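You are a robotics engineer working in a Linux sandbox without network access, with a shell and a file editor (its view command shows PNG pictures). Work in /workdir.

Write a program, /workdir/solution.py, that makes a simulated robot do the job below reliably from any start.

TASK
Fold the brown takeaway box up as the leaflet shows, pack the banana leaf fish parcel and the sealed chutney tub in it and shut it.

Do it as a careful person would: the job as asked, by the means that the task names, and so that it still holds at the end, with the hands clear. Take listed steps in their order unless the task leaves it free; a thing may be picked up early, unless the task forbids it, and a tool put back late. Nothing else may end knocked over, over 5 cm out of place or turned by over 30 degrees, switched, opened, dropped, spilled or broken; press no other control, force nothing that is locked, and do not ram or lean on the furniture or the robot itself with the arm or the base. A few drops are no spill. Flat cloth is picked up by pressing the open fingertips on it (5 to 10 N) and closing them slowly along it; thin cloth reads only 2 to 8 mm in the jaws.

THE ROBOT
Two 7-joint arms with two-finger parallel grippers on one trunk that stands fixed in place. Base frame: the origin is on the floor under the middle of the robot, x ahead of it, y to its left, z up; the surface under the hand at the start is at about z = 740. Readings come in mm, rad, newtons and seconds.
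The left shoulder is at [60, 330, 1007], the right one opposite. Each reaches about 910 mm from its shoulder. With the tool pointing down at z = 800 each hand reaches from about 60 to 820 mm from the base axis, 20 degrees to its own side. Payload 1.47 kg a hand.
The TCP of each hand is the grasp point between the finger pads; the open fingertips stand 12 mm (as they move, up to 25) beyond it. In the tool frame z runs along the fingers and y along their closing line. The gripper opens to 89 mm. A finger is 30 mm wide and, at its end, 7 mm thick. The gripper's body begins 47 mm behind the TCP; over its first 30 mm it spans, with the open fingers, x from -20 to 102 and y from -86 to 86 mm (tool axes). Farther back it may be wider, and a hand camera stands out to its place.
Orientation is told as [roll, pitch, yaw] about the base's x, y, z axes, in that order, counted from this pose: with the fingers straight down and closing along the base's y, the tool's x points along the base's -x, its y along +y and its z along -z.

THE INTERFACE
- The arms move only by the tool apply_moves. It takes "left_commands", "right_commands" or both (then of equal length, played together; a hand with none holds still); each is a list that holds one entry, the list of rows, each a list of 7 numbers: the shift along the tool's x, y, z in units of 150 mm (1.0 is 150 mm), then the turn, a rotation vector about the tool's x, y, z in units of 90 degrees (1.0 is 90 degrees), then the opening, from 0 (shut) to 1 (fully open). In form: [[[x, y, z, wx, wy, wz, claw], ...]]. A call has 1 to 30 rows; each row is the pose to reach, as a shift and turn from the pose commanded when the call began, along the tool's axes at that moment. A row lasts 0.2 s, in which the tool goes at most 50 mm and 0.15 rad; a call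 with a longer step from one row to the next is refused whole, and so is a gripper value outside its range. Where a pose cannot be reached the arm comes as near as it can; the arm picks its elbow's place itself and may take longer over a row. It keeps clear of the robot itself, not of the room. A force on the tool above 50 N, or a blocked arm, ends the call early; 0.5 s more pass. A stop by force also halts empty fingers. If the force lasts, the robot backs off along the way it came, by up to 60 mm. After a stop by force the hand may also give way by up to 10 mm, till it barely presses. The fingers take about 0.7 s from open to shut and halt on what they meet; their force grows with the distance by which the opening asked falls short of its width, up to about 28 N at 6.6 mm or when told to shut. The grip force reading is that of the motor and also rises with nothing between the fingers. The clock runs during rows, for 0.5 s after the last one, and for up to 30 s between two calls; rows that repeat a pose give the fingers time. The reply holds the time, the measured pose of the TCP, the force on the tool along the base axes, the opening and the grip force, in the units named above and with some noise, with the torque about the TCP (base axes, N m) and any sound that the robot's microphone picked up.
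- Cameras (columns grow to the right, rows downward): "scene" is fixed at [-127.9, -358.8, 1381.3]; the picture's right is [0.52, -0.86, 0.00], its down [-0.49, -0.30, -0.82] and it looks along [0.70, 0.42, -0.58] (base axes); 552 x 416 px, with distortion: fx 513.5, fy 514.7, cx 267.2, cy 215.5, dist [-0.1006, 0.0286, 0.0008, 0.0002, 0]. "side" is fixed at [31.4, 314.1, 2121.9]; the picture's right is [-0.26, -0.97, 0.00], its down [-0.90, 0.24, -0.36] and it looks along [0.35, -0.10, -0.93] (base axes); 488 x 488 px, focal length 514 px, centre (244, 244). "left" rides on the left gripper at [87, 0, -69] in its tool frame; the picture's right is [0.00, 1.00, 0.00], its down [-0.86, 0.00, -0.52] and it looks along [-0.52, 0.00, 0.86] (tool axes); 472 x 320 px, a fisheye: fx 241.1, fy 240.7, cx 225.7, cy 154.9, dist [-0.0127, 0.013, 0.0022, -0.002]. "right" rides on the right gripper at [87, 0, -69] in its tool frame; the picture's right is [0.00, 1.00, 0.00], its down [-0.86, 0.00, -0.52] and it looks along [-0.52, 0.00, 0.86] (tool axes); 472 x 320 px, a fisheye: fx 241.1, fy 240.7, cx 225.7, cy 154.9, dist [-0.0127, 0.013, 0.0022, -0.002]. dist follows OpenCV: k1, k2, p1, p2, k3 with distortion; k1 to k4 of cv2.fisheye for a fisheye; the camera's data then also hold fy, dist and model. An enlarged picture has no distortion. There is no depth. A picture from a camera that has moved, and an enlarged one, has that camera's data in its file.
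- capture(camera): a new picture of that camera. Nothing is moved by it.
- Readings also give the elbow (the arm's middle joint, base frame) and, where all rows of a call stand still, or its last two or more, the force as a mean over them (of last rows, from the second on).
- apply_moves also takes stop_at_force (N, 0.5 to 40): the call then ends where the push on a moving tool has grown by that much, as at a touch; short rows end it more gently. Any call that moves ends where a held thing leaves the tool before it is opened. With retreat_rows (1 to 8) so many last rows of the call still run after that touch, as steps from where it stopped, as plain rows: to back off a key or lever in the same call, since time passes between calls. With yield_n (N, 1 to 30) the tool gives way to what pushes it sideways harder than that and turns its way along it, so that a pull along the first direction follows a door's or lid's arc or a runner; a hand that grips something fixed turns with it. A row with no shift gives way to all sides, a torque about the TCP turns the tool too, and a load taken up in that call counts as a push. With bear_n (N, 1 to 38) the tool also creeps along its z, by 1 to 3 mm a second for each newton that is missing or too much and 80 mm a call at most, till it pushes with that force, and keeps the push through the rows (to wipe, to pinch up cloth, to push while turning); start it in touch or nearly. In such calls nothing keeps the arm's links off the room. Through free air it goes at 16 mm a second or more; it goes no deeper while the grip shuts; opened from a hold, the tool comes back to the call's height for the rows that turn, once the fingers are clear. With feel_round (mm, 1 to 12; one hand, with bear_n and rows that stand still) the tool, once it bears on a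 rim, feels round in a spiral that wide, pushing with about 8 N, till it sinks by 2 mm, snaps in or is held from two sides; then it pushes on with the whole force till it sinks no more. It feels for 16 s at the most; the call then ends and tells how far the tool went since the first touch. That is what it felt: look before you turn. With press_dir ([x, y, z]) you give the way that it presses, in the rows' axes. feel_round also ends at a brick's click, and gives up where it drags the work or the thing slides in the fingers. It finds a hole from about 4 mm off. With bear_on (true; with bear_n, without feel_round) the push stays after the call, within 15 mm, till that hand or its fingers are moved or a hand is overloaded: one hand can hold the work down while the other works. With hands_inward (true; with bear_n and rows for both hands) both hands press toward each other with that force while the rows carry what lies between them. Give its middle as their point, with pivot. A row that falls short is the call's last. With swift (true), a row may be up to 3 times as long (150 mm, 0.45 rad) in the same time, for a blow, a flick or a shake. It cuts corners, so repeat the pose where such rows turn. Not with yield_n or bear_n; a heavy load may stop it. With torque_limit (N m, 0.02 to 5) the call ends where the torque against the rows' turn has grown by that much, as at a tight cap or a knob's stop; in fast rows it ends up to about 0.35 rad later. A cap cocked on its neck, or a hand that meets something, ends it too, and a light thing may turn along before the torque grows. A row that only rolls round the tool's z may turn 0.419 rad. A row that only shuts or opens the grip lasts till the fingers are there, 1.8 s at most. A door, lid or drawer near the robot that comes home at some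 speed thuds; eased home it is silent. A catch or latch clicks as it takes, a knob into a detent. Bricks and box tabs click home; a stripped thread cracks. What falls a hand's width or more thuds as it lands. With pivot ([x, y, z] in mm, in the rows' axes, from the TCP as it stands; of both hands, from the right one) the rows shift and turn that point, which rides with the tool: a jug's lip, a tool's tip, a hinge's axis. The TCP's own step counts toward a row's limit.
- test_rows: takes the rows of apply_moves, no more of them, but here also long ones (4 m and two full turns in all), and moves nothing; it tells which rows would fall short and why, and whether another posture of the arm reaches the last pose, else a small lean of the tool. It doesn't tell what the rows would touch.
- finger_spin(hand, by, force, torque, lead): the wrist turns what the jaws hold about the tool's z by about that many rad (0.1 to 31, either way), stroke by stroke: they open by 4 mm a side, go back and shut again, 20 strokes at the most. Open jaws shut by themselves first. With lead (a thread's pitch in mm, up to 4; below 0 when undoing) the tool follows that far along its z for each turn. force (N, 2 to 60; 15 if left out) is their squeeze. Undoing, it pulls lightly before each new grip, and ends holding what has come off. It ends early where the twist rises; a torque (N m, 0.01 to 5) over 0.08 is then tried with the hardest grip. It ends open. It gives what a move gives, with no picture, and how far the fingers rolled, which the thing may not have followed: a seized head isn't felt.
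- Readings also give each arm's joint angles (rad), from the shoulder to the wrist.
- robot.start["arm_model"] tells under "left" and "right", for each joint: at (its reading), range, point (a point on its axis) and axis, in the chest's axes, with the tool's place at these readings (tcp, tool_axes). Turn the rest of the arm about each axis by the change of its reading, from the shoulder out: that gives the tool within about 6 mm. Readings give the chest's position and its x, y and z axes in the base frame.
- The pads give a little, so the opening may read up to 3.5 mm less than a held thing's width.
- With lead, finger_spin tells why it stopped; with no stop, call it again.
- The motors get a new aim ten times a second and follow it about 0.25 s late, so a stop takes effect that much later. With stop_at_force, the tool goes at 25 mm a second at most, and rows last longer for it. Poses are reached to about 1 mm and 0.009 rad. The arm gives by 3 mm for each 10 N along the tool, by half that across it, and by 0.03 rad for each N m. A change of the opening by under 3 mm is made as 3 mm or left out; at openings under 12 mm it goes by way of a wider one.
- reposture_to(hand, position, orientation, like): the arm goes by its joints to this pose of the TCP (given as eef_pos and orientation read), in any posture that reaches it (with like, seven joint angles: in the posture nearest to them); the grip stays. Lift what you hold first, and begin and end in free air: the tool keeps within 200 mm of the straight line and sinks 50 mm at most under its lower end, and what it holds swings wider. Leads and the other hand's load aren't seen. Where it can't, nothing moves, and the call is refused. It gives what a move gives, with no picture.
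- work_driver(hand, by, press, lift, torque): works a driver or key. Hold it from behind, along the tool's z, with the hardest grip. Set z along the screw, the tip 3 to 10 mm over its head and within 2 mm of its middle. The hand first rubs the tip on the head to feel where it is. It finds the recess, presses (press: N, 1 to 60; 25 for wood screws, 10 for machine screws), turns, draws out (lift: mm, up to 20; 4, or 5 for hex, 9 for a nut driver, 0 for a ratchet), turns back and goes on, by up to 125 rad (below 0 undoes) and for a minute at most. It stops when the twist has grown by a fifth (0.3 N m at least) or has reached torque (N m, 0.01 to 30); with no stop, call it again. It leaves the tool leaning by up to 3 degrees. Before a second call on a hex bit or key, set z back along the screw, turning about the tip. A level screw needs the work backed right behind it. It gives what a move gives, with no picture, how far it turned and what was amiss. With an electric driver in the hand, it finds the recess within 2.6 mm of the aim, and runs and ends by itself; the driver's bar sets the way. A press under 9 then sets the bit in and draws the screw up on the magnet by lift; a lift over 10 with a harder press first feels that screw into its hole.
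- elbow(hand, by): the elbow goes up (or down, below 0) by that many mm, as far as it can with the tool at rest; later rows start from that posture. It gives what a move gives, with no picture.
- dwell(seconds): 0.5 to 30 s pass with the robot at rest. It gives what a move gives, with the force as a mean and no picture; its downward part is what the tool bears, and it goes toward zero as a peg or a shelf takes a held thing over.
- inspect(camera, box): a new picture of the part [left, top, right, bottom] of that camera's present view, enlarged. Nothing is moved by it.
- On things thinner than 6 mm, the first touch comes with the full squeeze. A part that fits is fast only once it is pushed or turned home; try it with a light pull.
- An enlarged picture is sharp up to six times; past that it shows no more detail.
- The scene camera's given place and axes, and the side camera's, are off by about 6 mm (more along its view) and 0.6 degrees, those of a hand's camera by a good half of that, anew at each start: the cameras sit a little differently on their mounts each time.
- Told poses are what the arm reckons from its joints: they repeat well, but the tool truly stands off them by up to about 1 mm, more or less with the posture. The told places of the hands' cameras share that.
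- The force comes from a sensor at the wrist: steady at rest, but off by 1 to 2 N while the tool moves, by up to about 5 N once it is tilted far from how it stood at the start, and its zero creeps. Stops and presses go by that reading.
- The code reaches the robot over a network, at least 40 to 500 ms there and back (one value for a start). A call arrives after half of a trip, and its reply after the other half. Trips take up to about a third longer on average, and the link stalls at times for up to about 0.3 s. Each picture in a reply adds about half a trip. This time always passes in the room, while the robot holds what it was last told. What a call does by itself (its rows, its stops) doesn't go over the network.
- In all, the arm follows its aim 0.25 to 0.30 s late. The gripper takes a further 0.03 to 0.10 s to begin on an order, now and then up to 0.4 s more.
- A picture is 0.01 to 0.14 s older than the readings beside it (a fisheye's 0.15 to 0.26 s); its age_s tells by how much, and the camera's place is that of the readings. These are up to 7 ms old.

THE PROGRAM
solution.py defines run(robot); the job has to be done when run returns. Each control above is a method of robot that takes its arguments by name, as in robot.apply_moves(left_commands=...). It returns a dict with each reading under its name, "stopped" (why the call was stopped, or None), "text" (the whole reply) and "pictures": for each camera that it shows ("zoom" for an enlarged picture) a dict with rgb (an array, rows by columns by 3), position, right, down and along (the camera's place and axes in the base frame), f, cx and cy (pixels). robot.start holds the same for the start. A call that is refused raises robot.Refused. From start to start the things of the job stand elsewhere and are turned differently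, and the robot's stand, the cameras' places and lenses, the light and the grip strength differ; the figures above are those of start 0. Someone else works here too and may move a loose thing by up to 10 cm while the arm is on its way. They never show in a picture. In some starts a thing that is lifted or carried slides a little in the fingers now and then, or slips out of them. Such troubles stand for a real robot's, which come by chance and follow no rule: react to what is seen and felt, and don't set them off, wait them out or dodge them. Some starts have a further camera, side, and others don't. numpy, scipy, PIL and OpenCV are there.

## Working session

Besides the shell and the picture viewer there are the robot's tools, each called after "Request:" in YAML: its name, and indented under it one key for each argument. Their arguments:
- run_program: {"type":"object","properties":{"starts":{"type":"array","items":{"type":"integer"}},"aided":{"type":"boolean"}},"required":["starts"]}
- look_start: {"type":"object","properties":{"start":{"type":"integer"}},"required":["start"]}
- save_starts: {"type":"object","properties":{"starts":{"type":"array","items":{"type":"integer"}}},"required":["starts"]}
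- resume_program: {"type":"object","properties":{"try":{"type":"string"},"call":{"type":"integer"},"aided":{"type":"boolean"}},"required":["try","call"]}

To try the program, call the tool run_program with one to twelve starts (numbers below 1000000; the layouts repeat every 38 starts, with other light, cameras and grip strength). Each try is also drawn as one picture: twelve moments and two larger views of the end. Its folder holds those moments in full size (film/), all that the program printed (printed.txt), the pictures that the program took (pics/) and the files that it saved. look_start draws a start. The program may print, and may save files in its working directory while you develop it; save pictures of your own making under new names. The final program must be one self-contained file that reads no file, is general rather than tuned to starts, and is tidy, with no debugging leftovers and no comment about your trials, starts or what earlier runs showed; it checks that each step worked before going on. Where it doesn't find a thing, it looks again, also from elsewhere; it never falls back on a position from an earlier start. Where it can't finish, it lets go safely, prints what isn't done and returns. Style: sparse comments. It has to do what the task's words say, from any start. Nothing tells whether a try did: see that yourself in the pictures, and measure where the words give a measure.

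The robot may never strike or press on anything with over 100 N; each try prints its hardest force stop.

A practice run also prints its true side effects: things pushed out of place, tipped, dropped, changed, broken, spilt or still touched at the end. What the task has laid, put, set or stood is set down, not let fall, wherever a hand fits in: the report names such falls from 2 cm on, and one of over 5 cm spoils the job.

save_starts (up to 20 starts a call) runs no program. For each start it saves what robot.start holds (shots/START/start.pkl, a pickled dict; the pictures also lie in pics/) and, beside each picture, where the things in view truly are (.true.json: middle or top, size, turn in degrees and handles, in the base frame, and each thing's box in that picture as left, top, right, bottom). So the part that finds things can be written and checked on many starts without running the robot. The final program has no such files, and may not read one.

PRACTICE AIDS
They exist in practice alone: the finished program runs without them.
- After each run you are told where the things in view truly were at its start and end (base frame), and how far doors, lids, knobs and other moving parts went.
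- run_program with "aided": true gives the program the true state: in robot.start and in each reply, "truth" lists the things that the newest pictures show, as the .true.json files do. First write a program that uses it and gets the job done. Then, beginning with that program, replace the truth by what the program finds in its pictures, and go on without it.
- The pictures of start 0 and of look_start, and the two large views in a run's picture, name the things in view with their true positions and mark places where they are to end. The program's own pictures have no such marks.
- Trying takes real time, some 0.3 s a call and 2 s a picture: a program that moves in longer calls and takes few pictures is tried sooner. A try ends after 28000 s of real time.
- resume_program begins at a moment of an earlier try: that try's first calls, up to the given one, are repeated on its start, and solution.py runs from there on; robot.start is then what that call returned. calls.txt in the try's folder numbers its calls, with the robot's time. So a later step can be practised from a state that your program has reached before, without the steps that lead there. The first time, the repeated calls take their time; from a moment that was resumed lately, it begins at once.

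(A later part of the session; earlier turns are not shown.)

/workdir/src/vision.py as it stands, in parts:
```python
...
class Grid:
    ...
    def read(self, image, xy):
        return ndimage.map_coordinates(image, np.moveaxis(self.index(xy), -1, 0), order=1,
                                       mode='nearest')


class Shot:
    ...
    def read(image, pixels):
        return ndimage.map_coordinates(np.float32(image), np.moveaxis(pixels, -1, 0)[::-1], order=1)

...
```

```bash
cd /workdir
python3 - <<'E'
import re,glob
for f in sorted(glob.glob('runs/06[2358]_*/log.txt')):
    s=open(f).read()
    if '== front roll' not in s: continue
    s=s.split('== front roll')[1].split('== front wall')[0].split('\n')
    for i,l in enumerate(s):
        if 'touch_down' in l and 'touch_down' not in s[i+1]:
            rows=[x for x in s[i:i+6] if ' R[' in x][:3]
            out=[]
            for x in rows:
                m=re.search(r' R\[([^]]*)\] F\[([^]]*)\]',x); a=[float(v) for v in m.group(1).split()]; b=[float(v) for v in m.group(2).split()]
                out.append('%6.1f %4.1f |%5.1f %4.1f'%(a[1],a[2],b[1],b[2]))
            print(f[5:-8].replace('start',''),'  ||  '.join(out))
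E
```

```text
062_45 -215.9 -0.1 | -0.4  3.3  ||  -203.9 -0.0 | -8.0  3.2  ||  -190.3 48.4 | -5.1  0.1
062_46 -215.2  0.5 | -1.1  6.9  ||  -205.7  0.4 |-13.3  7.4  ||  -192.2 48.2 | -6.2  1.4
062_48 -216.8  0.2 | -1.5  4.9  ||  -206.8  0.2 |-12.9  5.9  ||  -193.1 49.1 | -5.2  0.9
062_49 -216.8  0.1 | -2.0  5.3  ||  -207.4  0.3 |-15.0  6.6  ||  -194.0 48.4 | -5.4  0.2
062_50 -216.8  0.4 | -1.0  4.0  ||  -205.8  0.5 |-11.9  7.6  ||  -192.4 49.4 | -5.8  0.3
062_51 -214.9 -0.1 |  0.1  3.4  ||  -207.2  0.3 |-15.9  8.5  ||  -193.1 49.1 | -5.9  2.0
062_52 -215.3  0.2 | -2.3  6.3  ||  -207.6  0.2 |-17.4  9.4  ||  -193.1 48.4 | -6.6  0.9
062_54 -217.5  0.3 | -0.2  1.7  ||  -208.0  0.5 |-16.3  9.2  ||  -194.6 47.7 | -5.7  0.8
062_55 -215.2 -0.0 | -1.8  3.9  ||  -206.5  0.2 |-16.4  9.5  ||  -192.2 48.8 | -6.5  0.9
063_56 -215.7 -0.2 |  0.0  2.7  ||  -206.8 -0.3 |-14.7  7.8  ||  -192.6 47.9 | -5.7  0.7
063_57 -215.9 -0.0 | -0.1  3.6  ||  -207.6  0.2 |-13.7  7.8  ||  -194.4 48.3 | -4.8  0.1
063_58 -216.2 -0.4 | -1.1  4.2  ||  -208.1 -0.3 |-16.1  8.5  ||  -194.0 48.4 | -5.5  1.0
063_59 -216.0  0.4 | -0.3  4.2  ||  -207.0  0.7 |-11.7  4.5  ||  -193.1 50.1 | -4.8  0.0
063_61 -217.6  0.4 | -1.4  4.8  ||  -208.1  0.6 |-13.2  7.3  ||  -195.1 48.7 | -4.7  0.4
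063_62 -216.8  0.2 | -1.3  4.8  ||  -207.7  0.4 |-13.2  5.6  ||  -194.5 49.3 | -4.4  0.3
063_63 -215.7  0.2 | -0.0  4.1  ||  -206.9  0.3 |-14.5  6.0  ||  -192.8 48.5 | -5.7  0.5
063_64 -217.6  0.2 | -2.0  4.9  ||  -207.4  0.3 |-14.1  7.0  ||  -193.6 48.7 | -4.4  0.2
063_65 -216.4 -0.0 | -0.5  4.5  ||  -207.5  0.3 |-14.7  6.2  ||  -193.9 49.5 | -5.2  0.4
065_100 -217.0 -0.1 | -1.3  5.0  ||  -207.3 -0.0 |-14.0  7.8  ||  -194.4 47.8 | -5.2  0.1
065_102 -215.9  1.4 | -1.6  6.1  ||  -206.8  1.7 |-13.5  4.5  ||  -192.6 50.6 | -6.0 -0.2
065_67 -217.3  1.1 | -1.2  5.8  ||  -207.2  1.3 |-12.1  6.7  ||  -194.2 49.3 | -4.5 -0.5
065_68 -216.0  0.3 | -0.8  4.2  ||  -208.3  0.5 |-16.2  9.2  ||  -194.7 48.9 | -5.8  1.0
065_69 -217.4 -0.3 |  0.7  2.5  ||  -207.4 -0.0 |-12.7  6.3  ||  -194.9 48.3 | -3.9  0.2
065_70 -216.9 -0.3 |  0.6  2.7  ||  -207.4 -0.3 |-13.4  8.3  ||  -194.5 48.3 | -4.9  0.4
065_71 -216.4 -0.0 | -1.6  3.4  ||  -208.5  0.2 |-15.1  6.4  ||  -194.7 48.7 | -5.3 -0.1
065_72 -216.3  0.1 |  0.1  4.7  ||  -208.5 -0.0 |-16.9  9.3  ||  -194.8 48.5 | -4.1  0.1
065_73 -215.5  0.2 | -2.3  4.8  ||  -206.3  0.4 |-14.1  8.3  ||  -192.1 48.7 | -5.1  0.2
065_74 -217.3  1.1 | -1.8  7.0  ||  -205.2  1.3 | -9.8  5.0  ||  -191.3 50.0 | -4.8  0.2
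065_75 -215.6  0.2 | -1.7  5.2  ||  -208.4  0.4 |-17.1  8.7  ||  -194.6 48.9 | -5.0  0.4
068_1020 -216.9  0.1 | -2.2  5.7  ||  -209.6  0.1 |-16.3  9.6  ||  -196.0 48.6 | -5.3  0.9
068_1026 -217.1  0.1 | -1.9  5.0  ||  -207.7  0.0 |-13.7  7.0  ||  -194.7 47.9 | -5.6  0.7
068_1027 -217.4 -0.0 | -0.4  4.1  ||  -205.5  0.0 |-10.7  6.6  ||  -192.3 47.7 | -5.1  0.4
068_1028 -217.3  0.3 | -0.7  4.0  ||  -207.6  0.1 |-13.2  7.9  ||  -192.0 49.6 | -0.5  0.1
068_1028 -217.6 -0.2 | -0.8  4.1  ||  -207.5  0.1 |-13.5  8.2  ||  -192.6 48.6 | -3.4 -0.4
068_1029 -216.2 -0.2 |  0.5  2.1  ||  -205.2  0.2 |-10.0  3.8  ||  -191.3 49.2 | -4.8  0.1
068_1030 -215.8 -0.1 | -1.0  4.6  ||  -207.5  0.0 |-14.5  7.5  ||  -193.3 48.6 | -5.0  0.0
068_1031 -216.4  0.0 | -0.6  3.9  ||  -206.9  0.0 |-14.2  8.4  ||  -193.5 48.2 | -4.8  0.5
068_1032 -216.7  0.1 | -0.8  4.6  ||  -208.0  0.3 |-13.5  5.8  ||  -194.8 48.9 | -5.1  0.7
068_1033 -217.7  0.0 | -1.7  4.9  ||  -208.6  0.2 |-12.9  6.7  ||  -195.5 49.7 | -3.0  0.3
068_1048 -216.6 -0.0 | -0.2  3.6  ||  -208.0  0.2 |-12.0  5.5  ||  -194.7 48.7 | -4.1 -0.5
```

```bash
cd /workdir; ls; ls src; wc -l src/*.py; cat src/mk.sh
```

```text
__pycache__
dev
geo.py
mont.py
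pics
runs
shots
solution.py
src
start0
build.sh
core.py
lg.sh
local.pkl
main.py
maps.pkl
mk.sh
plan.py
room.py
steps.py
tv.py
vision.py
x_items.py
x_log.py
x_survey.py
x_t.py
  265 src/core.py
  148 src/main.py
  112 src/plan.py
   41 src/room.py
  456 src/steps.py
   22 src/tv.py
  289 src/vision.py
   16 src/x_items.py
  120 src/x_log.py
   14 src/x_survey.py
   10 src/x_t.py
 1493 total
#!/bin/bash
cd /workdir/src; ./build.sh core.py vision.py room.py plan.py steps.py main.py "$@"; cd /tmp; python3 -c "exec(open('/workdir/solution.py').read())"
```

```bash
cd /workdir; cat src/steps.py
```

```text
PARKS = {'left': (280, 400, -90), 'right': (280, -420, 90)}
SURVEY = [(300, 200, 460, 0, 10), (500, 200, 460, 0, 10), (330, -60, 460, 0, 10),
          (600, 80, 430, 180, 5), (480, 250, 430, 270, 10)]
HIGH = 300


def view(x, y, z, yaw, back):
    """The waypoint that puts a hand's camera here, leaning back toward the vertical."""
    R = rot_z(yaw) @ rot([0, np.radians(back), 0]) @ DOWN
    return vec(x, y, TABLE + z) - R @ (87, 0, -69), R, JAWS


def park(hand):
    x, y, yaw = PARKS[hand]
    return vec(x, y, TABLE + HIGH + 24), rot_z(yaw) @ DOWN, 0


def expect(condition, trouble):
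    if not condition:
        raise Failed(trouble)


class Bench:
    """Knows the box and the room, and holds, carries and looks at the box."""

    def __init__(self, robot):
        self.robot, self.rig = robot, Rig(robot)
        self.fix = {hand: np.zeros(6) for hand in SIDE}
        self.box = self.room = self.shots = self.holder = self.load = None
        self.done = set()

    def tip(self, *spot, **how):
        return self.box.tip(*spot, **how)

    def at(self, hand):
        return self.box.local(self.rig.fingertip(hand))

    def force(self, hand):
        return self.rig.force(hand) @ self.box.R

    def pushing(self, waypoint, force, give):
        """Aims past the waypoint by what the arm yields under this force on the finger."""
        return waypoint[0] - give @ self.box.R @ force, *waypoint[1:]

    def shot(self, hand):
        picture = self.robot.capture(camera=hand)['pictures'][hand]
        p, R = self.rig.pose(hand)
        return Shot(picture, (p + self.rig.bias[hand], R), self.rig.width(hand), self.fix[hand])

    def go(self, **goals):
        """Takes the hands over everything to their goals; a hand without one is parked."""
        rig = self.rig
        routes = {hand: rig.route(hand, goals.get(hand, park(hand)), HIGH - 10) for hand in SIDE}
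        try:
            rig.move_both({hand: route[:-2] for hand, route in routes.items()}, step=48)
        except OutOfReach:
            expect(min(rig.fingertip(hand)[2] for hand in SIDE) > TABLE + 150, 'an arm is stuck')
            for hand in SIDE:
                rig.posture(hand, routes[hand][-3])
        for hand in SIDE:
            out, twist = rig.elbow_out(hand), abs(rig.last[hand + '_joint angles'][2])
            if (len(goals) == 2 and (out < -15 or twist > 0.6) or hand in goals and out > 150
                    or twist > 1.1):
                with suppress(self.robot.Refused):
                    rig.posture(hand, routes[hand][-3])
        rig.move_both({hand: route[-2:] for hand, route in routes.items()}, step=48)

    def get_ready(self):
        for hand in SIDE:
            low = park(hand)[0][2] - self.rig.aim[hand][0][2]
            self.rig.move(hand, [self.rig.raised(hand, max(low, 0))])
            self.rig.posture(hand, park(hand))

    def match(self, shots, calibrate=False):
        footprint, edges = shape(self.done)
        for fresh in (False, True)[self.box is None:]:
            start = rough_pose(shots, footprint) if fresh else self.box
            frame, support = fit_pose(shots, start, edges, calibrate)
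            if support >= 19:
                self.box, self.shots = frame, shots
                return True
        return False

    def survey(self):
        shots = []
        for spot in SURVEY:
            self.go(left=view(*spot))
            shots.append(self.shot('left'))
        expect(self.match(shots, calibrate=self.room is None), 'the box is not to be found')
        self.fix['left'] = shots[0].fix
        self.room = Room(shots, self.box, shape(self.done)[0])

    def look(self):
        if self.box is None:
            self.get_ready()
            return self.survey()
        on_lid = 'back wall' in self.done and 'base down' not in self.done
        for sign in (-1, 1):
            out = self.box.world((25 * sign, 190 if on_lid else 75, 0))[:2] - shoulder('left')
            spot = shoulder('left') + out * min(1, 625 / norm(out))
            yaw = self.box.yaw + 90 + 90 * sign
            if abs(wrist_angle('left', spot, yaw) - 180) < 150:
                self.go(left=view(*spot, 310, yaw, 15))
                if self.match([self.shot('left')]):
                    return None
        return self.survey()

    def card_along(self, start, end):
        """Whether the last look shows unbroken card from one box point to the other."""
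        votes = 0
        for shot in self.shots:
            pixels = shot.project(self.box.world(np.linspace(start, end, 12)))
            # Shade makes card and table warmer alike.
            tan = shot.read(shot.warmth + 0.22 * shot.light, pixels)
            tan = tan[shot.read(shot.clear, pixels) > 0.99]
            if len(tan) > 8:
                votes += 1 if tan.min() > max(0.13, tan.max() - 0.12) else -1
        return votes > 0

    def touch_down(self, hand, x, y, heading):
        """Feels for the bare table and levels the hand on it."""
        for low in (-2, -3.5, -5):
            self.rig.move(hand, [self.tip(x, y, z, heading) for z in (6, 3, 1.5, 0, -1, low, low)])
            expect(self.at(hand)[2] < 5, 'something lies beside the card')
            if self.force(hand)[2] > 1.5:
                return self.rig.level(hand)
        raise Failed('there is no table beside the card')

    def hold(self, hand, x, y, heading, brace=(0, 0), force=34, tilt=0):
        """Pins the card to the table, already leaning against the push that is to come."""
        rig, top = self.rig, CARD + 6 * abs(sin(tilt))
        rig.move(hand, [self.tip(x, y, top + z, heading, tilt=tilt)
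                        for z in (6, 3, 1, 0, -1, -1.5, -1.5)])
        expect(self.at(hand)[2] < top + 5, 'the card is not flat under the finger')
        self.holder = hand
        for goal in ((0, 0, 0.6 * force), (*brace, force)):
            give, (p, R, _) = rig.give(hand), rig.aim[hand]
            rest = p + give @ rig.force(hand), R, 0
            rig.move(hand, [self.pushing(rest, goal, give)] * 2, step=4)
        expect(self.force(hand)[2] > 0.6 * force, 'the card is not pinned')

    def unhold(self):
        hand, self.holder = self.holder, None
        (aim, R, _), p = self.rig.aim[hand], self.rig.pose(hand)[0]
        self.rig.move(hand, [(q, R, 0) for q in ((aim + p) / 2, p + (0, 0, 1), p + (0, 0, 8))])

    def pinch(self, hand, waypoint):
        p, R, _ = waypoint
        self.go(**{hand: (p - 55 * R[:, 2], R, 40)})
        self.rig.move(hand, [(p, R, 40)], step=25)
        self.rig.move(hand, [waypoint] * 4)
        expect(1 < self.rig.width(hand) < 12, 'the wall is not in the jaws')

    def unpinch(self, hand):
        self.rig.move(hand, [self.rig.raised(hand, z, 34) for z in (0, 0, 0, 60)], step=25)

    def arrange(self, stage):
        """Slides the box, by a wall that stands, to where there is room for the stage."""
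        for _ in range(3):
            footprint = shape(self.done)[0]
            goal = better_pose(self.room, self.box, footprint, stage)
            if goal is None:
                return
            if 'front wall' in self.done:
                grips = [(hand, 0, -83, OUTWARD[hand]) for hand in SIDE]
            else:
                grips = [(hand, 99 * sign, 0, heading) for hand in SIDE for heading in (0, 180)
                         for name, sign in (('right', 1), ('left', -1))
                         if name + ' side' in self.done]
            (hand, x, y, heading), path = best_path(self.room, self.box, footprint, goal, grips)
            self.pinch(hand, self.tip(x, y, 20, heading))
            if not self.rig.play({hand: [Frame(*pose).tip(x, y, 20, heading) for pose in path]},
                                 step=20, turn=0.07):
                self.box = Frame(*goal)
            self.unpinch(hand)
            self.look()


class Folder(Bench):
    """The folds. Card springs back, so each crease is bent well over and held for a while."""

    def confirm(self, fold, *vacated):
        """Counts the fold as done unless a look finds card along lines that it should vacate."""
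        self.done.add(fold)
        self.look()
        if any(self.card_along(*line) for line in vacated):
            self.done.remove(fold)
            raise Failed('the fold has not stayed')

    def bend(self, hand, hinge, heading, length, end, seconds):
        """Cranks a flat panel up by its edge, with the narrow side of the shut fingers."""
        hinge, out = vec(*hinge), vec(sin(heading), -cos(heading))
        self.touch_down(hand, *(hinge + out * (length + 22)), heading)
        give, offset = self.rig.give(hand), 0

        def edge(angle, radius):
            reach = radius * cos(angle) + CARD / 2 * sin(angle) + 16 + offset
            return self.tip(*(hinge + out * reach),
                            radius * sin(angle) + CARD / 2 * (1 - cos(angle)), heading)

        def arc(angle, short, inward=0, bear=0):
            lift = interp(angle, [0, 12, 90], [0, 5.5, 4.5])
            force = (*(out * (inward * cos(angle) + lift * sin(angle))),
                     inward * sin(angle) - lift * cos(angle) + bear)
            return self.pushing(edge(angle, length - short), force, give)

        self.rig.move(hand, [arc(0, 0, inward, 3) for inward in (0, 18, 18)], step=3)
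        if self.force(hand)[:2] @ out > 8:
            offset = max((self.at(hand)[:2] - hinge) @ out - length - 16, -3)
            self.rig.move(hand, [arc(a, interp(a, [0, 45, 70], [0, 1, 6]),
                                     interp(a, [42, 65, 85], [18, 8, 0]))
                                 for a in (0, 3, *range(6, 51, 4), 55, 60, 65, 70, 78, 78)]
                          + [edge(a, length + 9) for a in (75, 75, 45, 10)])
        # Now that the panel stands off the table, the finger gets well under its edge.
        self.rig.move(hand, [arc(a, 7) for a in (*np.arange(end, 32, -9)[::-1], end)], step=12)
        self.rig.wait(seconds)
        bent = self.force(hand)
        self.rig.move(hand, [edge(end - back, length - 7) for back in (20, 40, 65, 75)])
        self.rig.move(hand, [self.rig.raised(hand, 60)])
        expect(norm(bent - self.force(hand)) > 1.2, 'the panel slipped off the finger')

    def fold_panel(self, hand, hinge, heading, length, pin, end, seconds=8):
        out = vec(sin(heading), -cos(heading))
        self.go(**{hand: self.tip(*(hinge + out * (length + 22)), 70, heading),
                   OTHER[hand]: self.tip(*pin[:2], 70, pin[2])})
        self.hold(OTHER[hand], *pin, brace=-5 * out)
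        self.bend(hand, hinge, heading, length, end, seconds)
        self.unhold()

    def confirm_side(self, sign):
        self.confirm('right side' if sign > 0 else 'left side',
                     [(sign * 104, 0, 0), (sign * 132, 0, 0)])

    def first_side(self):
        sign, hand, y, pin_y, heading = first_fold(self.room, self.box)
        self.fold_panel(hand, (99 * sign, y), 90 * sign, 50, (-62 * sign, pin_y, heading), 149)
        self.confirm_side(sign)

    def second_side(self):
        hand = 'left' if 'right side' in self.done else 'right'
        sign = -SIDE[hand]
        self.fold_panel(hand, (99 * sign, 0), 90 * sign, 50, (-62 * sign, 0, -90 * sign), 149)
        self.confirm_side(sign)

    def ears(self, hand):
        sign, heading = -SIDE[hand], OUTWARD[hand]

        def face(end, angle, depth=1.5, z=17):
            normal = vec(cos(angle), sin(angle))
            radius = interp(angle, [-25, -20, 50, 110], [30, 44, 44, 37])
            x, y = (radius * vec(-sin(angle), cos(angle)) + normal * (CARD / 2 - depth)
                    + (16, 9) * np.clip(4 * normal, -1, 1))
            return self.tip(sign * (99 + x), end * (83.2 + y), z, heading)

        self.go(**{hand: face(-1, -25, -14, 80),
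                   OTHER[hand]: self.tip(-62 * sign, 0, 70, -heading)})
        self.hold(OTHER[hand], -62 * sign, 0, -heading, force=28)
        for end in (-1, 1):
            # The finger rises as it pushes, which keeps the ear's corner off the base.
            self.rig.move(hand, [face(end, -25, -14, z) for z in (80, 8)]
                          + [face(end, a, z=interp(a, [0, 70], [8, 17]))
                             for a in (*range(-20, 148, 10), 148, 148)], step=25)
            expect(norm(self.force(hand)) < 8, 'an ear is caught')
            self.rig.wait(8)
            self.rig.move(hand, [face(end, a) for a in (133, 118, 100, 90, 80)]
                          + [face(end, 80, -4), face(end, 80, -6, 80)])
        # The ears have pulled the side outward a little.
        self.rig.move(hand, [self.tip(sign * x, 0, z, heading) for x, z in (
            (142, 80), (142, 30), (120, 30), *[(112, 30)] * 8, (130, 30))], step=25)
        self.unhold()
        self.confirm(hand + ' ears', *([(sign * 101, end * 95, 35), (sign * 106, end * 130, 35)]
                                       for end in (-1, 1)))

    def hold_base(self, right):
        self.go(left=self.tip(-35, 50, 80, -90, tilt=-15), right=right)
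        self.hold('left', -35, 50, -90, force=26, tilt=-15)

    def roll_front(self):
        """Raises the front wall by the blank's end and rolls that end over into the box."""
        def end(angle, short, drop=0):
            r = 104.4 - short
            return self.tip(15, -86.6 - r * cos(angle) - CARD / 2 * sin(angle) + offset,
                            max(0.3 * drop, r * sin(angle) - drop), 0)

        def over(wall, top, x=15):
            a = wall + top
            y = -86.6 - 50 * cos(wall) - 46 * cos(a) - CARD / 2 * sin(a)
            return self.tip(x, y + offset + interp(a, [175, 205], [0, 24]),
                            50 * sin(wall) + 46 * sin(a) + CARD / 2 * (1 - cos(a)), 0)

        move = partial(self.rig.move, 'right')
        self.hold_base(self.tip(15, -216, 80, 0))
        self.touch_down('right', 15, -216, 0)
        move([self.tip(15, -198.5, -0.6, 0)] * 2, step=4)
        untouched, offset = self.force('right')[1] < -4, -15.5
        if untouched:
            # A light first lift sets the crease, so that the finger can get under the edge.
            offset = self.at('right')[1] + 191
            move([end(a, interp(a, [0, 15, 30], [8, 5.5, 4.5]))
                  for a in (1, 2.5, 4, *range(6, 31, 3))])
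            self.rig.wait(4)
            move([end(a, 3) for a in (24, 18, 12)] + [self.tip(15, -216, z, 0) for z in (16, 3)])
        move([end(a, interp(a, [8, 20, 33, 48, 70], [3, 6, 11, 14, 15]), 10)
              for a in (7, 7, 10, 13, 16, 20, 24, 28, 33, 38, 43, 48, 55, 62, 70)], step=8)
        for part in ([(58, 50), (72, 48), (88, 46)], [(90, 60), (90, 75)], [(90, 90), (90, 102)],
                     [(90, 114), (90, 126)], [(90, 136), (90, 145)]):
            move([over(*angles) for angles in part], step=7)
            expect(norm(self.force('right')) < 22, 'the inner wall is caught')
        self.rig.wait(6)
        bent = self.force('right')
        move([over(86, 116), over(80, 90, 25), over(65, 70, 45), self.tip(60, -95, 105, 0)])
        expect(norm(bent - self.force('right')) > 1 or not untouched, 'the wall slipped off')
        self.unhold()
        self.confirm('front roll', [(0, -125, 0), (0, -185, 0)])

    def front_wall(self):
        """Squeezes the inner wall against the outer one and presses its tabs into their slots."""
        def jaws(y, z, width, tilt, order=None):
            p, R, _ = self.tip(20, y + width / 2 * cos(tilt), z + width / 2 * sin(tilt), 90,
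                               width, tilt)
            return p, R, width if order is None else order

        def squeeze(waypoints, turn):
            # The wall may seem to leave the jaws as it folds.
            if self.rig.play({'right': waypoints}, 4, turn):
                self.rig.play({'right': waypoints[-1:]}, 4, turn)
            expect(norm(self.force('right')) < 30, 'the inner wall is caught')

        move, width = partial(self.rig.move, 'right'), partial(self.rig.width, 'right')
        self.hold_base(jaws(-132, 96, 86, 26))
        move([jaws(-132, 26, 86, 26)])
        move([jaws(-112, 32, 86, 27)]
             + [jaws(-89, 40, w, 28) for w in (86, 86, *range(80, 47, -4), 48, 48)], step=10)
        for part in ([(-89, 34, 48, 20), (-89, 26, 47, 14)],
                     [(-88.5, 20, 43, 9), (-88, 14, 35, 2)]):
            squeeze([jaws(*spot) for spot in part], 0.05)
        # Leaning outward as they shut, the pads lift the tabs along over the base.
        for opening in (30, 22, 20, 20):
            squeeze([jaws(-91, 9, opening, -7)] * 3, 0.05)
            for tilt in (-7, -4, -1, 2, 4):
                squeeze([jaws(-88 + min(tilt, 0) / 2, 9, width(), tilt, 0)] * 4, 0.03)
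            squeeze([jaws(-88, 9, width(), 0, 0)] * 4, 0.03)
            down = width() < 10.5
            if down:
                break
        move([self.tip(20, -83, z, 90, 88) for z in (12,) * 5 + (90,)])
        expect(down, 'the inner wall is not down')
        move([self.tip(20, -80, z, 90) for z in (70, 70, 58)])
        move([self.tip(20, -80, z, 90) for z in (53, 50, 50, 46, 46, 42, 42, 42)], step=2)
        move([self.tip(20, -80, 70, 90)])
        expect(self.rig.clicks >= 2, 'the tabs have not clicked home')
        self.unhold()
        self.confirm('front wall')

    def back_wall(self):
        """Pins the back wall and swings the box up to it, which leaves the box on its lid."""
        def front(angle, force=10, gap=0):
            # The hand leans to the right, out of the other arm's way.
            lean, radius = interp(angle, [0, 60], [0, 22]), 174.7 + gap - 1.5 * sin(2 * angle)
            touch = self.tip(15, 70.6 - radius * cos(angle) + 28 * sin(angle),
                             CARD / 2 + radius * sin(angle) + 28 * cos(angle) + 6 * sin(lean),
                             0, lean=lean)
            return self.pushing(touch, force * vec(0, -cos(angle), sin(angle)),
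                                self.rig.give('right'))

        move = partial(self.rig.move, 'right')
        self.go(left=self.tip(10, 122, 70, -90, tilt=-30), right=self.tip(15, -114, 80, 0))
        self.hold('left', 10, 122, -90, force=30, tilt=-30)
        move([front(0, 0, 10)] * 2, step=25)
        move([front(0)] * 2, step=4)
        move([front(a) for a in range(2, 45, 3)], turn=0.05)
        move([front(a) for a in range(48, 89, 4)], turn=0.05)
        self.rig.wait(8)
        bent = self.force('right')
        move([front(a) for a in range(84, 39, -4)] + [front(38, 0), front(38, 0, 20)], turn=0.05)
        expect(norm(bent - self.force('right')) > 2, 'the box slipped off the finger')
        self.unhold()
        self.confirm('back wall')

    def flap(self):
        # Left half bent, the flap later presses on the front wall and keeps the lid shut.
        self.fold_panel('left', (-15, 299.3), 180, 41.2, (25, 175, 90), 103, 4)
        self.confirm('flap')

    def wing(self, hand):
        sign = -SIDE[hand]
        self.fold_panel(hand, (94.4 * sign, 232), 90 * sign, 41.8, (-55 * sign, 232, -90 * sign),
                        155)
        self.confirm(hand + ' wing', [(sign * 99, 180, 0), (sign * 127, 180, 0)])

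    def base_down(self):
        """Tips the box back onto its base, by the front wall."""
        def wall(angle):
            return self.tip(15, 86.6 - 169.6 * cos(angle) + 20 * sin(angle),
                            169.6 * sin(angle) + 20 * cos(angle), 90, tilt=-angle)

        self.pinch('right', wall(36))
        self.rig.move('right', [wall(a) for a in range(32, 3, -4)], step=10)
        self.rig.play({'right': [wall(-3)]}, 3, stop_at_force=4)
        self.unpinch('right')
        self.confirm('base down')

    def lid(self):
        """The left hand swings the lid over and pins the box; the right one tucks the flap in."""
        def stop(y, z):
            return self.tip(0, y, z, 90, tilt=15)

        def rim(angle):
            return self.tip(0, 102.6 + 212 * cos(angle) + CARD / 2 * sin(angle),
                            212 * sin(angle) - 18, 180)

        def top(angle, radius=140, lean=0):
            y = 86.6 - radius * sin(angle) + CARD / 2 * cos(angle)
            z = 50 + radius * cos(angle) + CARD / 2 * (1 + sin(angle))
            return self.tip(0, y + 16 * cos(lean), z - 16 * sin(lean), 180, tilt=-lean)

        def flat(angle, force=14):
            # Laid flat across the hinge, the fingertip both sets the lid's angle and pins the box.
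            return self.pushing(top(angle, 27, 90 - angle), (0, 0, force), self.rig.give('left'))

        move = self.rig.move
        self.go(left=self.tip(0, 295, 185, 180), right=stop(-110, 90))
        move('right', [stop(-100, 30), stop(-95.5, 30)], step=25)
        move('left', [self.tip(0, 295, 110, 180), *map(rim, (36, 42, 46, *range(50, 91, 5))),
                      *map(top, range(4, 41, 4))], step=25)
        move('right', [stop(-135, 58), stop(-135, 90)], step=20)
        move('left', [top(44), top(48), top(52, 110, 5), top(56, 80, 10), top(60, 50, 16),
                      top(64, 27, 21)], step=12)
        for further in (0, 3, 6):
            move('left', [top(64, 27, 21), flat(69, 4), flat(69), flat(69)], step=3)
            expect(6 < self.force('left')[2] < 28, 'the hinge is not under the finger')
            # The finger goes the way of the flap's edge, so that nothing has to slide.
            move('right', [stop(-68 - 42 * cos(a), 100 - 42 * sin(a)) for a in range(10, 71, 10)]
                 + [stop(further - 77, 59)] * 2, step=4)
            expect(norm(self.force('right')) < 15, 'the flap is caught')
            move('left', [flat(79, 17)] * 3, turn=0.025)
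            move('right', [stop(-110, 58), self.tip(70, -140, 95, 90)], step=20)
            move('left', [flat(86), flat(86), flat(84, 0), top(70, 27, 6)], step=3, turn=0.025)
            move('left', [self.tip(0, y, 100, 180) for y in (70, -20)], step=20)
            caught = self.rig.play({'left': [self.tip(0, -20, 53, 180)] * 2}, 3, stop_at_force=9)
            if not caught or self.at('left')[2] < 58:
                break
            move('left', [self.tip(0, y, 100, 180) for y in (-20, 70)] + [top(55, 27, 21)], step=20)
        else:
            raise Failed('the flap does not go in')
        self.rig.wait(8)
        move('left', [self.rig.raised('left', 15)], step=3)
        self.confirm('lid')
        x, y, _ = self.box.world((-220, -20, 0))
        self.go(left=view(x, y, 230, self.box.yaw, -12))
        self.shots = [self.shot('left')]
        if self.card_along((95, -55, 63), (95, -15, 63)):
            self.done.remove('lid')
            raise Failed('it has sprung open')
```

```bash
cd /workdir; cat src/core.py src/main.py
```

```text
"""Folds the takeaway box, packs the parcel and the tub, and shuts it.

Box frame: origin under the middle of the base, X to the right, Y toward the lid.
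Lengths are in mm, angles in degrees. A hand's heading is 0 with its camera toward -Y.
"""
from collections import namedtuple
from contextlib import suppress
from functools import partial
from itertools import product

import cv2
import numpy as np
from scipy import ndimage
from scipy.optimize import least_squares
from scipy.spatial.transform import Rotation

norm, interp = np.linalg.norm, np.interp

TABLE = 740.0
DOWN = np.diag([-1.0, 1.0, -1.0])
SIDE = {'left': 1, 'right': -1}
OTHER = {'left': 'right', 'right': 'left'}
JAWS = 88.8
JOINT_GIVE = np.array([0.61, 1.07, 1.46, 1.09, 3.57, 2.0, 0.0]) * 1e-6
TOOL_GIVE = np.diag([0.25, 0.25, 0.296])


class Failed(Exception):
    pass


class OutOfReach(Failed):
    pass


def vec(*v):
    return np.array(v, float)


def sin(a):
    return np.sin(np.radians(a))


def cos(a):
    return np.cos(np.radians(a))


def bearing(v):
    return np.degrees(np.arctan2(v[..., 1], v[..., 0]))


def wrap(a):
    return (a + 180) % 360 - 180


def rot(v):
    return Rotation.from_rotvec(v).as_matrix()


def rot_z(a):
    return rot([0, 0, np.radians(a)])


def rotvec(R):
    return Rotation.from_matrix(R).as_rotvec()


def shoulder(hand):
    return vec(60, 330 * SIDE[hand])


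def tip_length(width):
    """How far the fingertips stand beyond the TCP at this opening."""
    return np.sqrt(55 ** 2 - (35.465 - (JAWS - width) / 2) ** 2) - 30.04


def wrist_angle(hand, xy, yaw):
    """Roll of a downward tool from where its camera faces the shoulder; it can't pass 0."""
    return (yaw - bearing(xy - shoulder(hand))) % 360


class Frame:
    """A pose on the table."""

    def __init__(self, x, y, yaw):
        self.pose = vec(x, y, yaw)
        self.origin, self.yaw, self.R = vec(x, y, TABLE), yaw, rot_z(yaw)

    def world(self, points):
        return self.origin + np.asarray(points, float) @ self.R.T

    def local(self, points):
        return (points - self.origin) @ self.R

    def tip(self, x, y, z, heading, width=0, tilt=0, lean=0):
        """The waypoint that puts the middle of the fingertips at this point."""
        R = self.R @ rot(np.radians((tilt, lean, 0))) @ rot_z(90 + heading) @ DOWN
        return self.world((x, y, z)) - R[:, 2] * tip_length(width), R, width


class Arm:
    def __init__(self, model, chest):
        self.q0 = np.array(model['at'])
        self.points = np.array(model['point']) + chest
        self.axes = np.array(model['axis']) / norm(model['axis'], axis=1)[:, None]
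        self.p = np.array(model['tcp']) + chest
        self.R = Rotation.from_matrix(np.array(model['tool_axes']).T).as_matrix()

    def forward(self, q):
        R, t, points, axes = np.eye(3), np.zeros(3), [], []
        for point, axis, angle in zip(self.points, self.axes, q - self.q0):
            points.append(R @ point + t)
            axes.append(R @ axis)
            Q = rot(axes[-1] * angle)
            R, t = Q @ R, Q @ (t - points[-1]) + points[-1]
        p = R @ self.p + t
        return p, R @ self.R, np.hstack([np.cross(axes, p - points), axes]).T

    def inverse(self, p, R, q):
        """Joint angles with the elbow up and a little outward, clear of the other arm."""
        free = [0, 1, 3, 4, 5, 6]
        for _ in range(80):
            q[2] = np.clip(q[1] / 2, 0, 0.35)
            p1, R1, J = self.forward(q)
            error = np.r_[(p - p1) / 300, rotvec(R @ R1.T)]
            J = J[:, free] / vec(300, 300, 300, 1, 1, 1)[:, None]
            step = np.linalg.solve(J.T @ J + 1e-3 * np.eye(6), J.T @ error)
            q[free] += step / max(1, np.abs(step).max() / 0.3)
        q[6] = np.radians(wrap(np.degrees(q[6])))
        return q


class Rig:
    """Plays waypoints (position, rotation, opening) and keeps the latest readings."""

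    def __init__(self, robot):
        self.robot, self.last, self.aim, self.clicks = robot, robot.start, {}, 0
        chest = np.array(robot.start['chest position'])
        self.arms = {h: Arm(robot.start['arm_model'][h], chest) for h in SIDE}
        self.bias = {h: np.zeros(3) for h in SIDE}
        for hand in SIDE:
            self.aim[hand] = (*self.pose(hand), min(JAWS, self.width(hand)))

    def note(self, reply):
        self.last = reply
        self.clicks += reply['text'].count('click')

    def pose(self, hand):
        R = Rotation.from_euler('xyz', self.last[hand + '_orientation']).as_matrix()
        return self.last[hand + '_eef_pos'] - self.bias[hand], R @ DOWN

    def force(self, hand):
        return np.array(self.last[hand + '_ft_force'])

    def width(self, hand):
        return self.last[hand + '_width']

    def fingertip(self, hand):
        p, R = self.pose(hand)
        return p + R[:, 2] * tip_length(self.width(hand))

    def give(self, hand):
        """Deflection of the fingertip per newton on it."""
        _, R, J = self.arms[hand].forward(np.array(self.last[hand + '_joint angles']))
        J = J[:3] + np.cross(J[3:].T, R[:, 2] * tip_length(0)).T
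        return (J * JOINT_GIVE) @ J.T + R @ TOOL_GIVE @ R.T

    def sync(self, hand):
        p, R = self.pose(hand)
        if norm(self.force(hand)) > 4:
            p = p - self.give(hand) @ self.force(hand)
        self.aim[hand] = (p, R, self.aim[hand][2])

    def level(self, hand):
        """Takes the fingertip's present height as the table's."""
        (p, R, width), error = self.aim[hand], vec(0, 0, self.fingertip(hand)[2] - TABLE)
        self.bias[hand] += error
        self.aim[hand] = (p - error, R, width)

    def wait(self, seconds):
        self.note(self.robot.dwell(seconds=seconds))

    def rows(self, paths, step, turn):
        """Cuts paths of equal length into rows, so that the hands reach waypoints together."""
        rows, now = [], [self.aim[hand] for hand in paths]
        for goal in zip(*paths.values()):
            legs = [(p, q - p, R, rotvec(R.T @ Q), width)
                    for (p, R, _), (q, Q, width) in zip(now, goal)]
            n = int(max(max(norm(d) / step, norm(w) / turn) for _, d, _, w, _ in legs) - 1e-9) + 1
            rows += [[(p + d * k, R @ rot(w * k), width) for p, d, R, w, width in legs]
                     for k in np.arange(1, n + 1) / n]
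            now = goal
        return rows

    def play(self, paths, step=40, turn=0.14, **options):
        """Moves the hands together; returns why the robot stopped, if it did."""
        rows = self.rows(paths, step, turn)
        for i in range(0, len(rows), 30):
            commands = {}
            for hand, part in zip(paths, zip(*rows[i:i + 30])):
                p, R, _ = self.aim[hand]
                commands[hand + '_commands'] = [[
                    np.r_[R.T @ (q - p) / 150, rotvec(R.T @ Q) / (np.pi / 2), w / JAWS].tolist()
                    for q, Q, w in part]]
                self.aim[hand] = part[-1]
            self.note(self.robot.apply_moves(**commands, **options))
            short = 'out of reach' in self.last['text']
            for hand in SIDE:
                astray = norm(self.aim[hand][0] - self.pose(hand)[0]) > 2.5
                if self.last['stopped'] or (short and hand in paths) or (
                        astray and norm(self.force(hand)) < 2):
                    self.sync(hand)
            if short:
                raise OutOfReach('an arm could not follow its path')
            if self.last['stopped']:
                return self.last['stopped']
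        return None

    def move(self, hand, waypoints, **options):
        self.move_both({hand: waypoints}, **options)

    def move_both(self, paths, **options):
        stopped = self.play(paths, **options)
        if stopped:
            raise Failed(stopped)

    def raised(self, hand, by, width=None):
        p, R, now = self.aim[hand]
        return p + vec(0, 0, by), R, now if width is None else width

    def route(self, hand, goal, clear=0):
        """Waypoints up, across and down to the goal, rolling the way the wrist allows."""
        p, R, width = self.aim[hand]
        q, Q, end_width = goal
        a, b = (wrist_angle(hand, s[:2], bearing((S @ DOWN)[:, 0])) for s, S in ((p, R), (q, Q)))
        path = []
        for k in np.linspace(0, 1, 5):
            x, y, z = p + (q - p) * k
            out = vec(x, y) - shoulder(hand)
            wrist = norm(out - 250 * {0: R, 1: Q}.get(k, DOWN)[:2, 2])
            ceiling = TABLE + interp(wrist, [500, 610, 660, 700], [450, 320, 220, 120])
            z = max(z, min(ceiling, max(p[2], q[2], TABLE + clear + tip_length(0))))
            upright = rot_z(a + (b - a) * k + bearing(out)) @ DOWN
            path.append((vec(x, y, z), {0: R, 1: Q}.get(k, upright), end_width if k else width))
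        return path + [goal, goal]

    def travel(self, hand, goal):
        self.move(hand, self.route(hand, goal), step=48)

    def elbow_out(self, hand):
        """How far the elbow stands outside the line from the shoulder to the hand."""
        x, y = self.aim[hand][0][:2] - shoulder(hand)
        elbow = self.last[hand + '_elbow'][:2] - shoulder(hand)
        return SIDE[hand] * elbow @ (-y, x) / np.hypot(x, y)

    def posture(self, hand, goal):
        p, R, _ = goal
        swing = -SIDE[hand] * np.radians(bearing(p[:2] - shoulder(hand)))
        like = self.arms[hand].inverse(p, R, vec(swing, 0.2, 0, 2, 0, 0.8, 0))
        self.note(self.robot.reposture_to(
            hand=hand, position=p.tolist(), like=like.tolist(),
            orientation=Rotation.from_matrix(R @ DOWN).as_euler('xyz').tolist()))
        self.sync(hand)


SEARCH = [[(300, -200, 380, 0, 0), (480, -460, 380, 90, 0), (690, -220, 350, 180, 0)],
          [(330, -50, 380, 0, 0), (420, -280, 380, 90, 0), (650, -100, 330, 180, 0)],
          [(330, -400, 380, 0, 0), (560, -520, 330, 90, 0), (690, -380, 350, 180, 0)]]

# How each thing is found from afar and from close by, the fingertips' height on it, the
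# opening that holds it gently, and the spots and headings that suit it in the box.
Thing = namedtuple('Thing', 'find close height grip spots headings')
THINGS = {'parcel': Thing(find_parcel, close_parcel, 9, 45, [(-36, 5)], (0, 180)),
          'tub': Thing(find_tub, close_tub, 16, 46,
                       [(45, 5), (-45, 5), *product((60, -60), (-22, 30))], (90,))}


class Job(Folder):
    def wrist(self, waypoint):
        return wrist_angle('right', waypoint[0][:2], bearing((waypoint[1] @ DOWN)[:, 0]))

    def grasp(self, name, frame, z, width):
        """The waypoint over a thing, with the camera away from the box and the wrist free."""
        def merit(waypoint):
            outward = waypoint[1][:, 0] @ self.box.R[:, 0]
            return outward - max(0, abs(self.wrist(waypoint) - 180) - 155)

        if name == 'tub':
            frame = Frame(*frame.pose[:2], self.box.yaw + 90)
        return *max((frame.tip(0, 0, z, heading, 52) for heading in (0, 180)), key=merit)[:2], width

    def hover(self, name):
        """Finds the thing, brings the hand over it and makes sure that it is still there."""
        thing = THINGS[name]
        for spots in SEARCH:
            shots = []
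            for spot in spots:
                self.go(right=view(*spot))
                shots.append(self.shot('right'))
            far = thing.find(shots, Grid(2, (self.room.edge + 15, 850), (-620, 320)))
            if far:
                self.go(right=self.grasp(name, far, 75, 80))
                near = thing.close(self.shot('right'), far.origin)
                if near and norm(near.origin - far.origin) < 22:
                    return Frame(*(2 * near.pose[:2] + far.pose[:2]) / 3, near.yaw)
        raise Failed('it is not to be seen')

    def pick(self, name):
        thing, frame, rig = THINGS[name], self.hover(name), self.rig
        rig.travel('right', self.grasp(name, frame, 62, 80))
        rig.move('right', [self.grasp(name, frame, thing.height, 80)] * 2, step=3, stop_at_force=5)
        rig.move('right', [rig.raised('right', 0, w) for w in (60, 56, 56, *[thing.grip] * 4)])
        self.load = name
        rig.move('right', [rig.raised('right', z) for z in (2, 6, 13, 22, 31, 38, 42)])
        expect(self.holding(), 'it is not in the jaws')

    def holding(self):
        return self.load and self.rig.last['right_grip_force'] > 3

    def set_down(self):
        """Lowers the load till it rests, then lets go."""
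        p, R, width = self.rig.aim['right']
        for z, step in ((30, 4), (4, 1.25)):
            goal = vec(*p[:2], min(p[2], TABLE + z + tip_length(52))), R, width
            if self.rig.play({'right': [goal]}, step, stop_at_force=3.5):
                break
        self.load = None
        self.rig.move('right', [self.rig.raised('right', z, 66) for z in (0, 0, 0, 10, 80)],
                      step=20)

    def packed(self, name):
        """A frame on the thing if the last look shows it in the box."""
        frame = THINGS[name].find(self.shots, around(self.box.origin, 130))
        inside = frame and (np.abs(self.box.local(frame.origin)[:2]) < (76, 56)).all()
        return frame if inside else None

    def pack(self, name):
        def over(x, y, z):
            return *self.tip(x, y, thing.height + z, heading, 52)[:2], thing.grip

        def gap(spot):
            beside = np.abs(parcel.local(self.box.world((*spot, 0)))[:2]) - (26, 50)
            return min(norm(np.maximum(beside, 0)), 42)

        if self.packed(name):
            return
        thing, rig, parcel = THINGS[name], self.rig, self.packed('parcel')
        x, y = max(thing.spots, key=gap) if parcel else thing.spots[0]
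        self.pick(name)
        now = self.wrist(rig.aim['right'])
        heading = min(thing.headings, key=lambda h: abs(self.wrist(self.tip(0, 0, 0, h)) - now))
        # It is carried low, and lifted over the wall at the last.
        low = [over(175, -10, 42)] if self.at('right')[0] > 160 else []
        for goal in [*low, over(175 if low else x, -10, 72), over(x, y, 72)]:
            rig.move('right', rig.route('right', goal)[:-1], step=18, turn=0.1)
            expect(self.holding(), 'it slipped out')
        self.set_down()
        self.look()
        expect(self.packed(name), 'it is not in its place')

    def back_off(self):
        """Lets go of whatever is held and lifts both hands, the pinning one last."""
        if self.holding():
            self.set_down()
        self.load = None
        for hand in sorted(SIDE, key=lambda hand: hand == self.holder):
            if hand == self.holder:
                self.unhold()
            width = self.rig.width(hand)
            width = 0 if width < 1 else min(width + 20, JAWS)
            self.rig.play({hand: [self.rig.raised(hand, z, width) for z in (0, 0, 0, 70)]}, 15)

    def attempt(self, name, stage, work):
        for again in range(3):
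            try:
                if again or self.box is None:
                    self.look()
                if stage:
                    self.arrange(stage)
                work()
                return True
            except (Failed, self.robot.Refused) as trouble:
                print(f'{name}: {trouble}')
                with suppress(Failed, self.robot.Refused):
                    self.back_off()
        return False

    def steps(self):
        return [('first side', None, self.first_side),
                ('second side', 'ears', self.second_side),
                ('left ears', 'ears', lambda: self.ears('left')),
                ('right ears', 'ears', lambda: self.ears('right')),
                ('front roll', 'front', self.roll_front),
                ('front wall', 'front', self.front_wall),
                ('back wall', 'lid', self.back_wall),
                ('flap', None, self.flap),
                ('left wing', None, lambda: self.wing('left')),
                ('right wing', None, lambda: self.wing('right')),
                ('base down', None, self.base_down),
                ('parcel', 'pack', lambda: self.pack('parcel')),
                ('tub', 'pack', lambda: self.pack('tub')),
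                ('lid', None, self.lid)]


def run(robot):
    job = Job(robot)
    steps = job.steps()
    while steps and job.attempt(*steps[0]):
        steps.pop(0)
    with suppress(Failed, robot.Refused):
        job.go()
    if steps:
        print('Not done:', ', '.join(name for name, *_ in steps))
```

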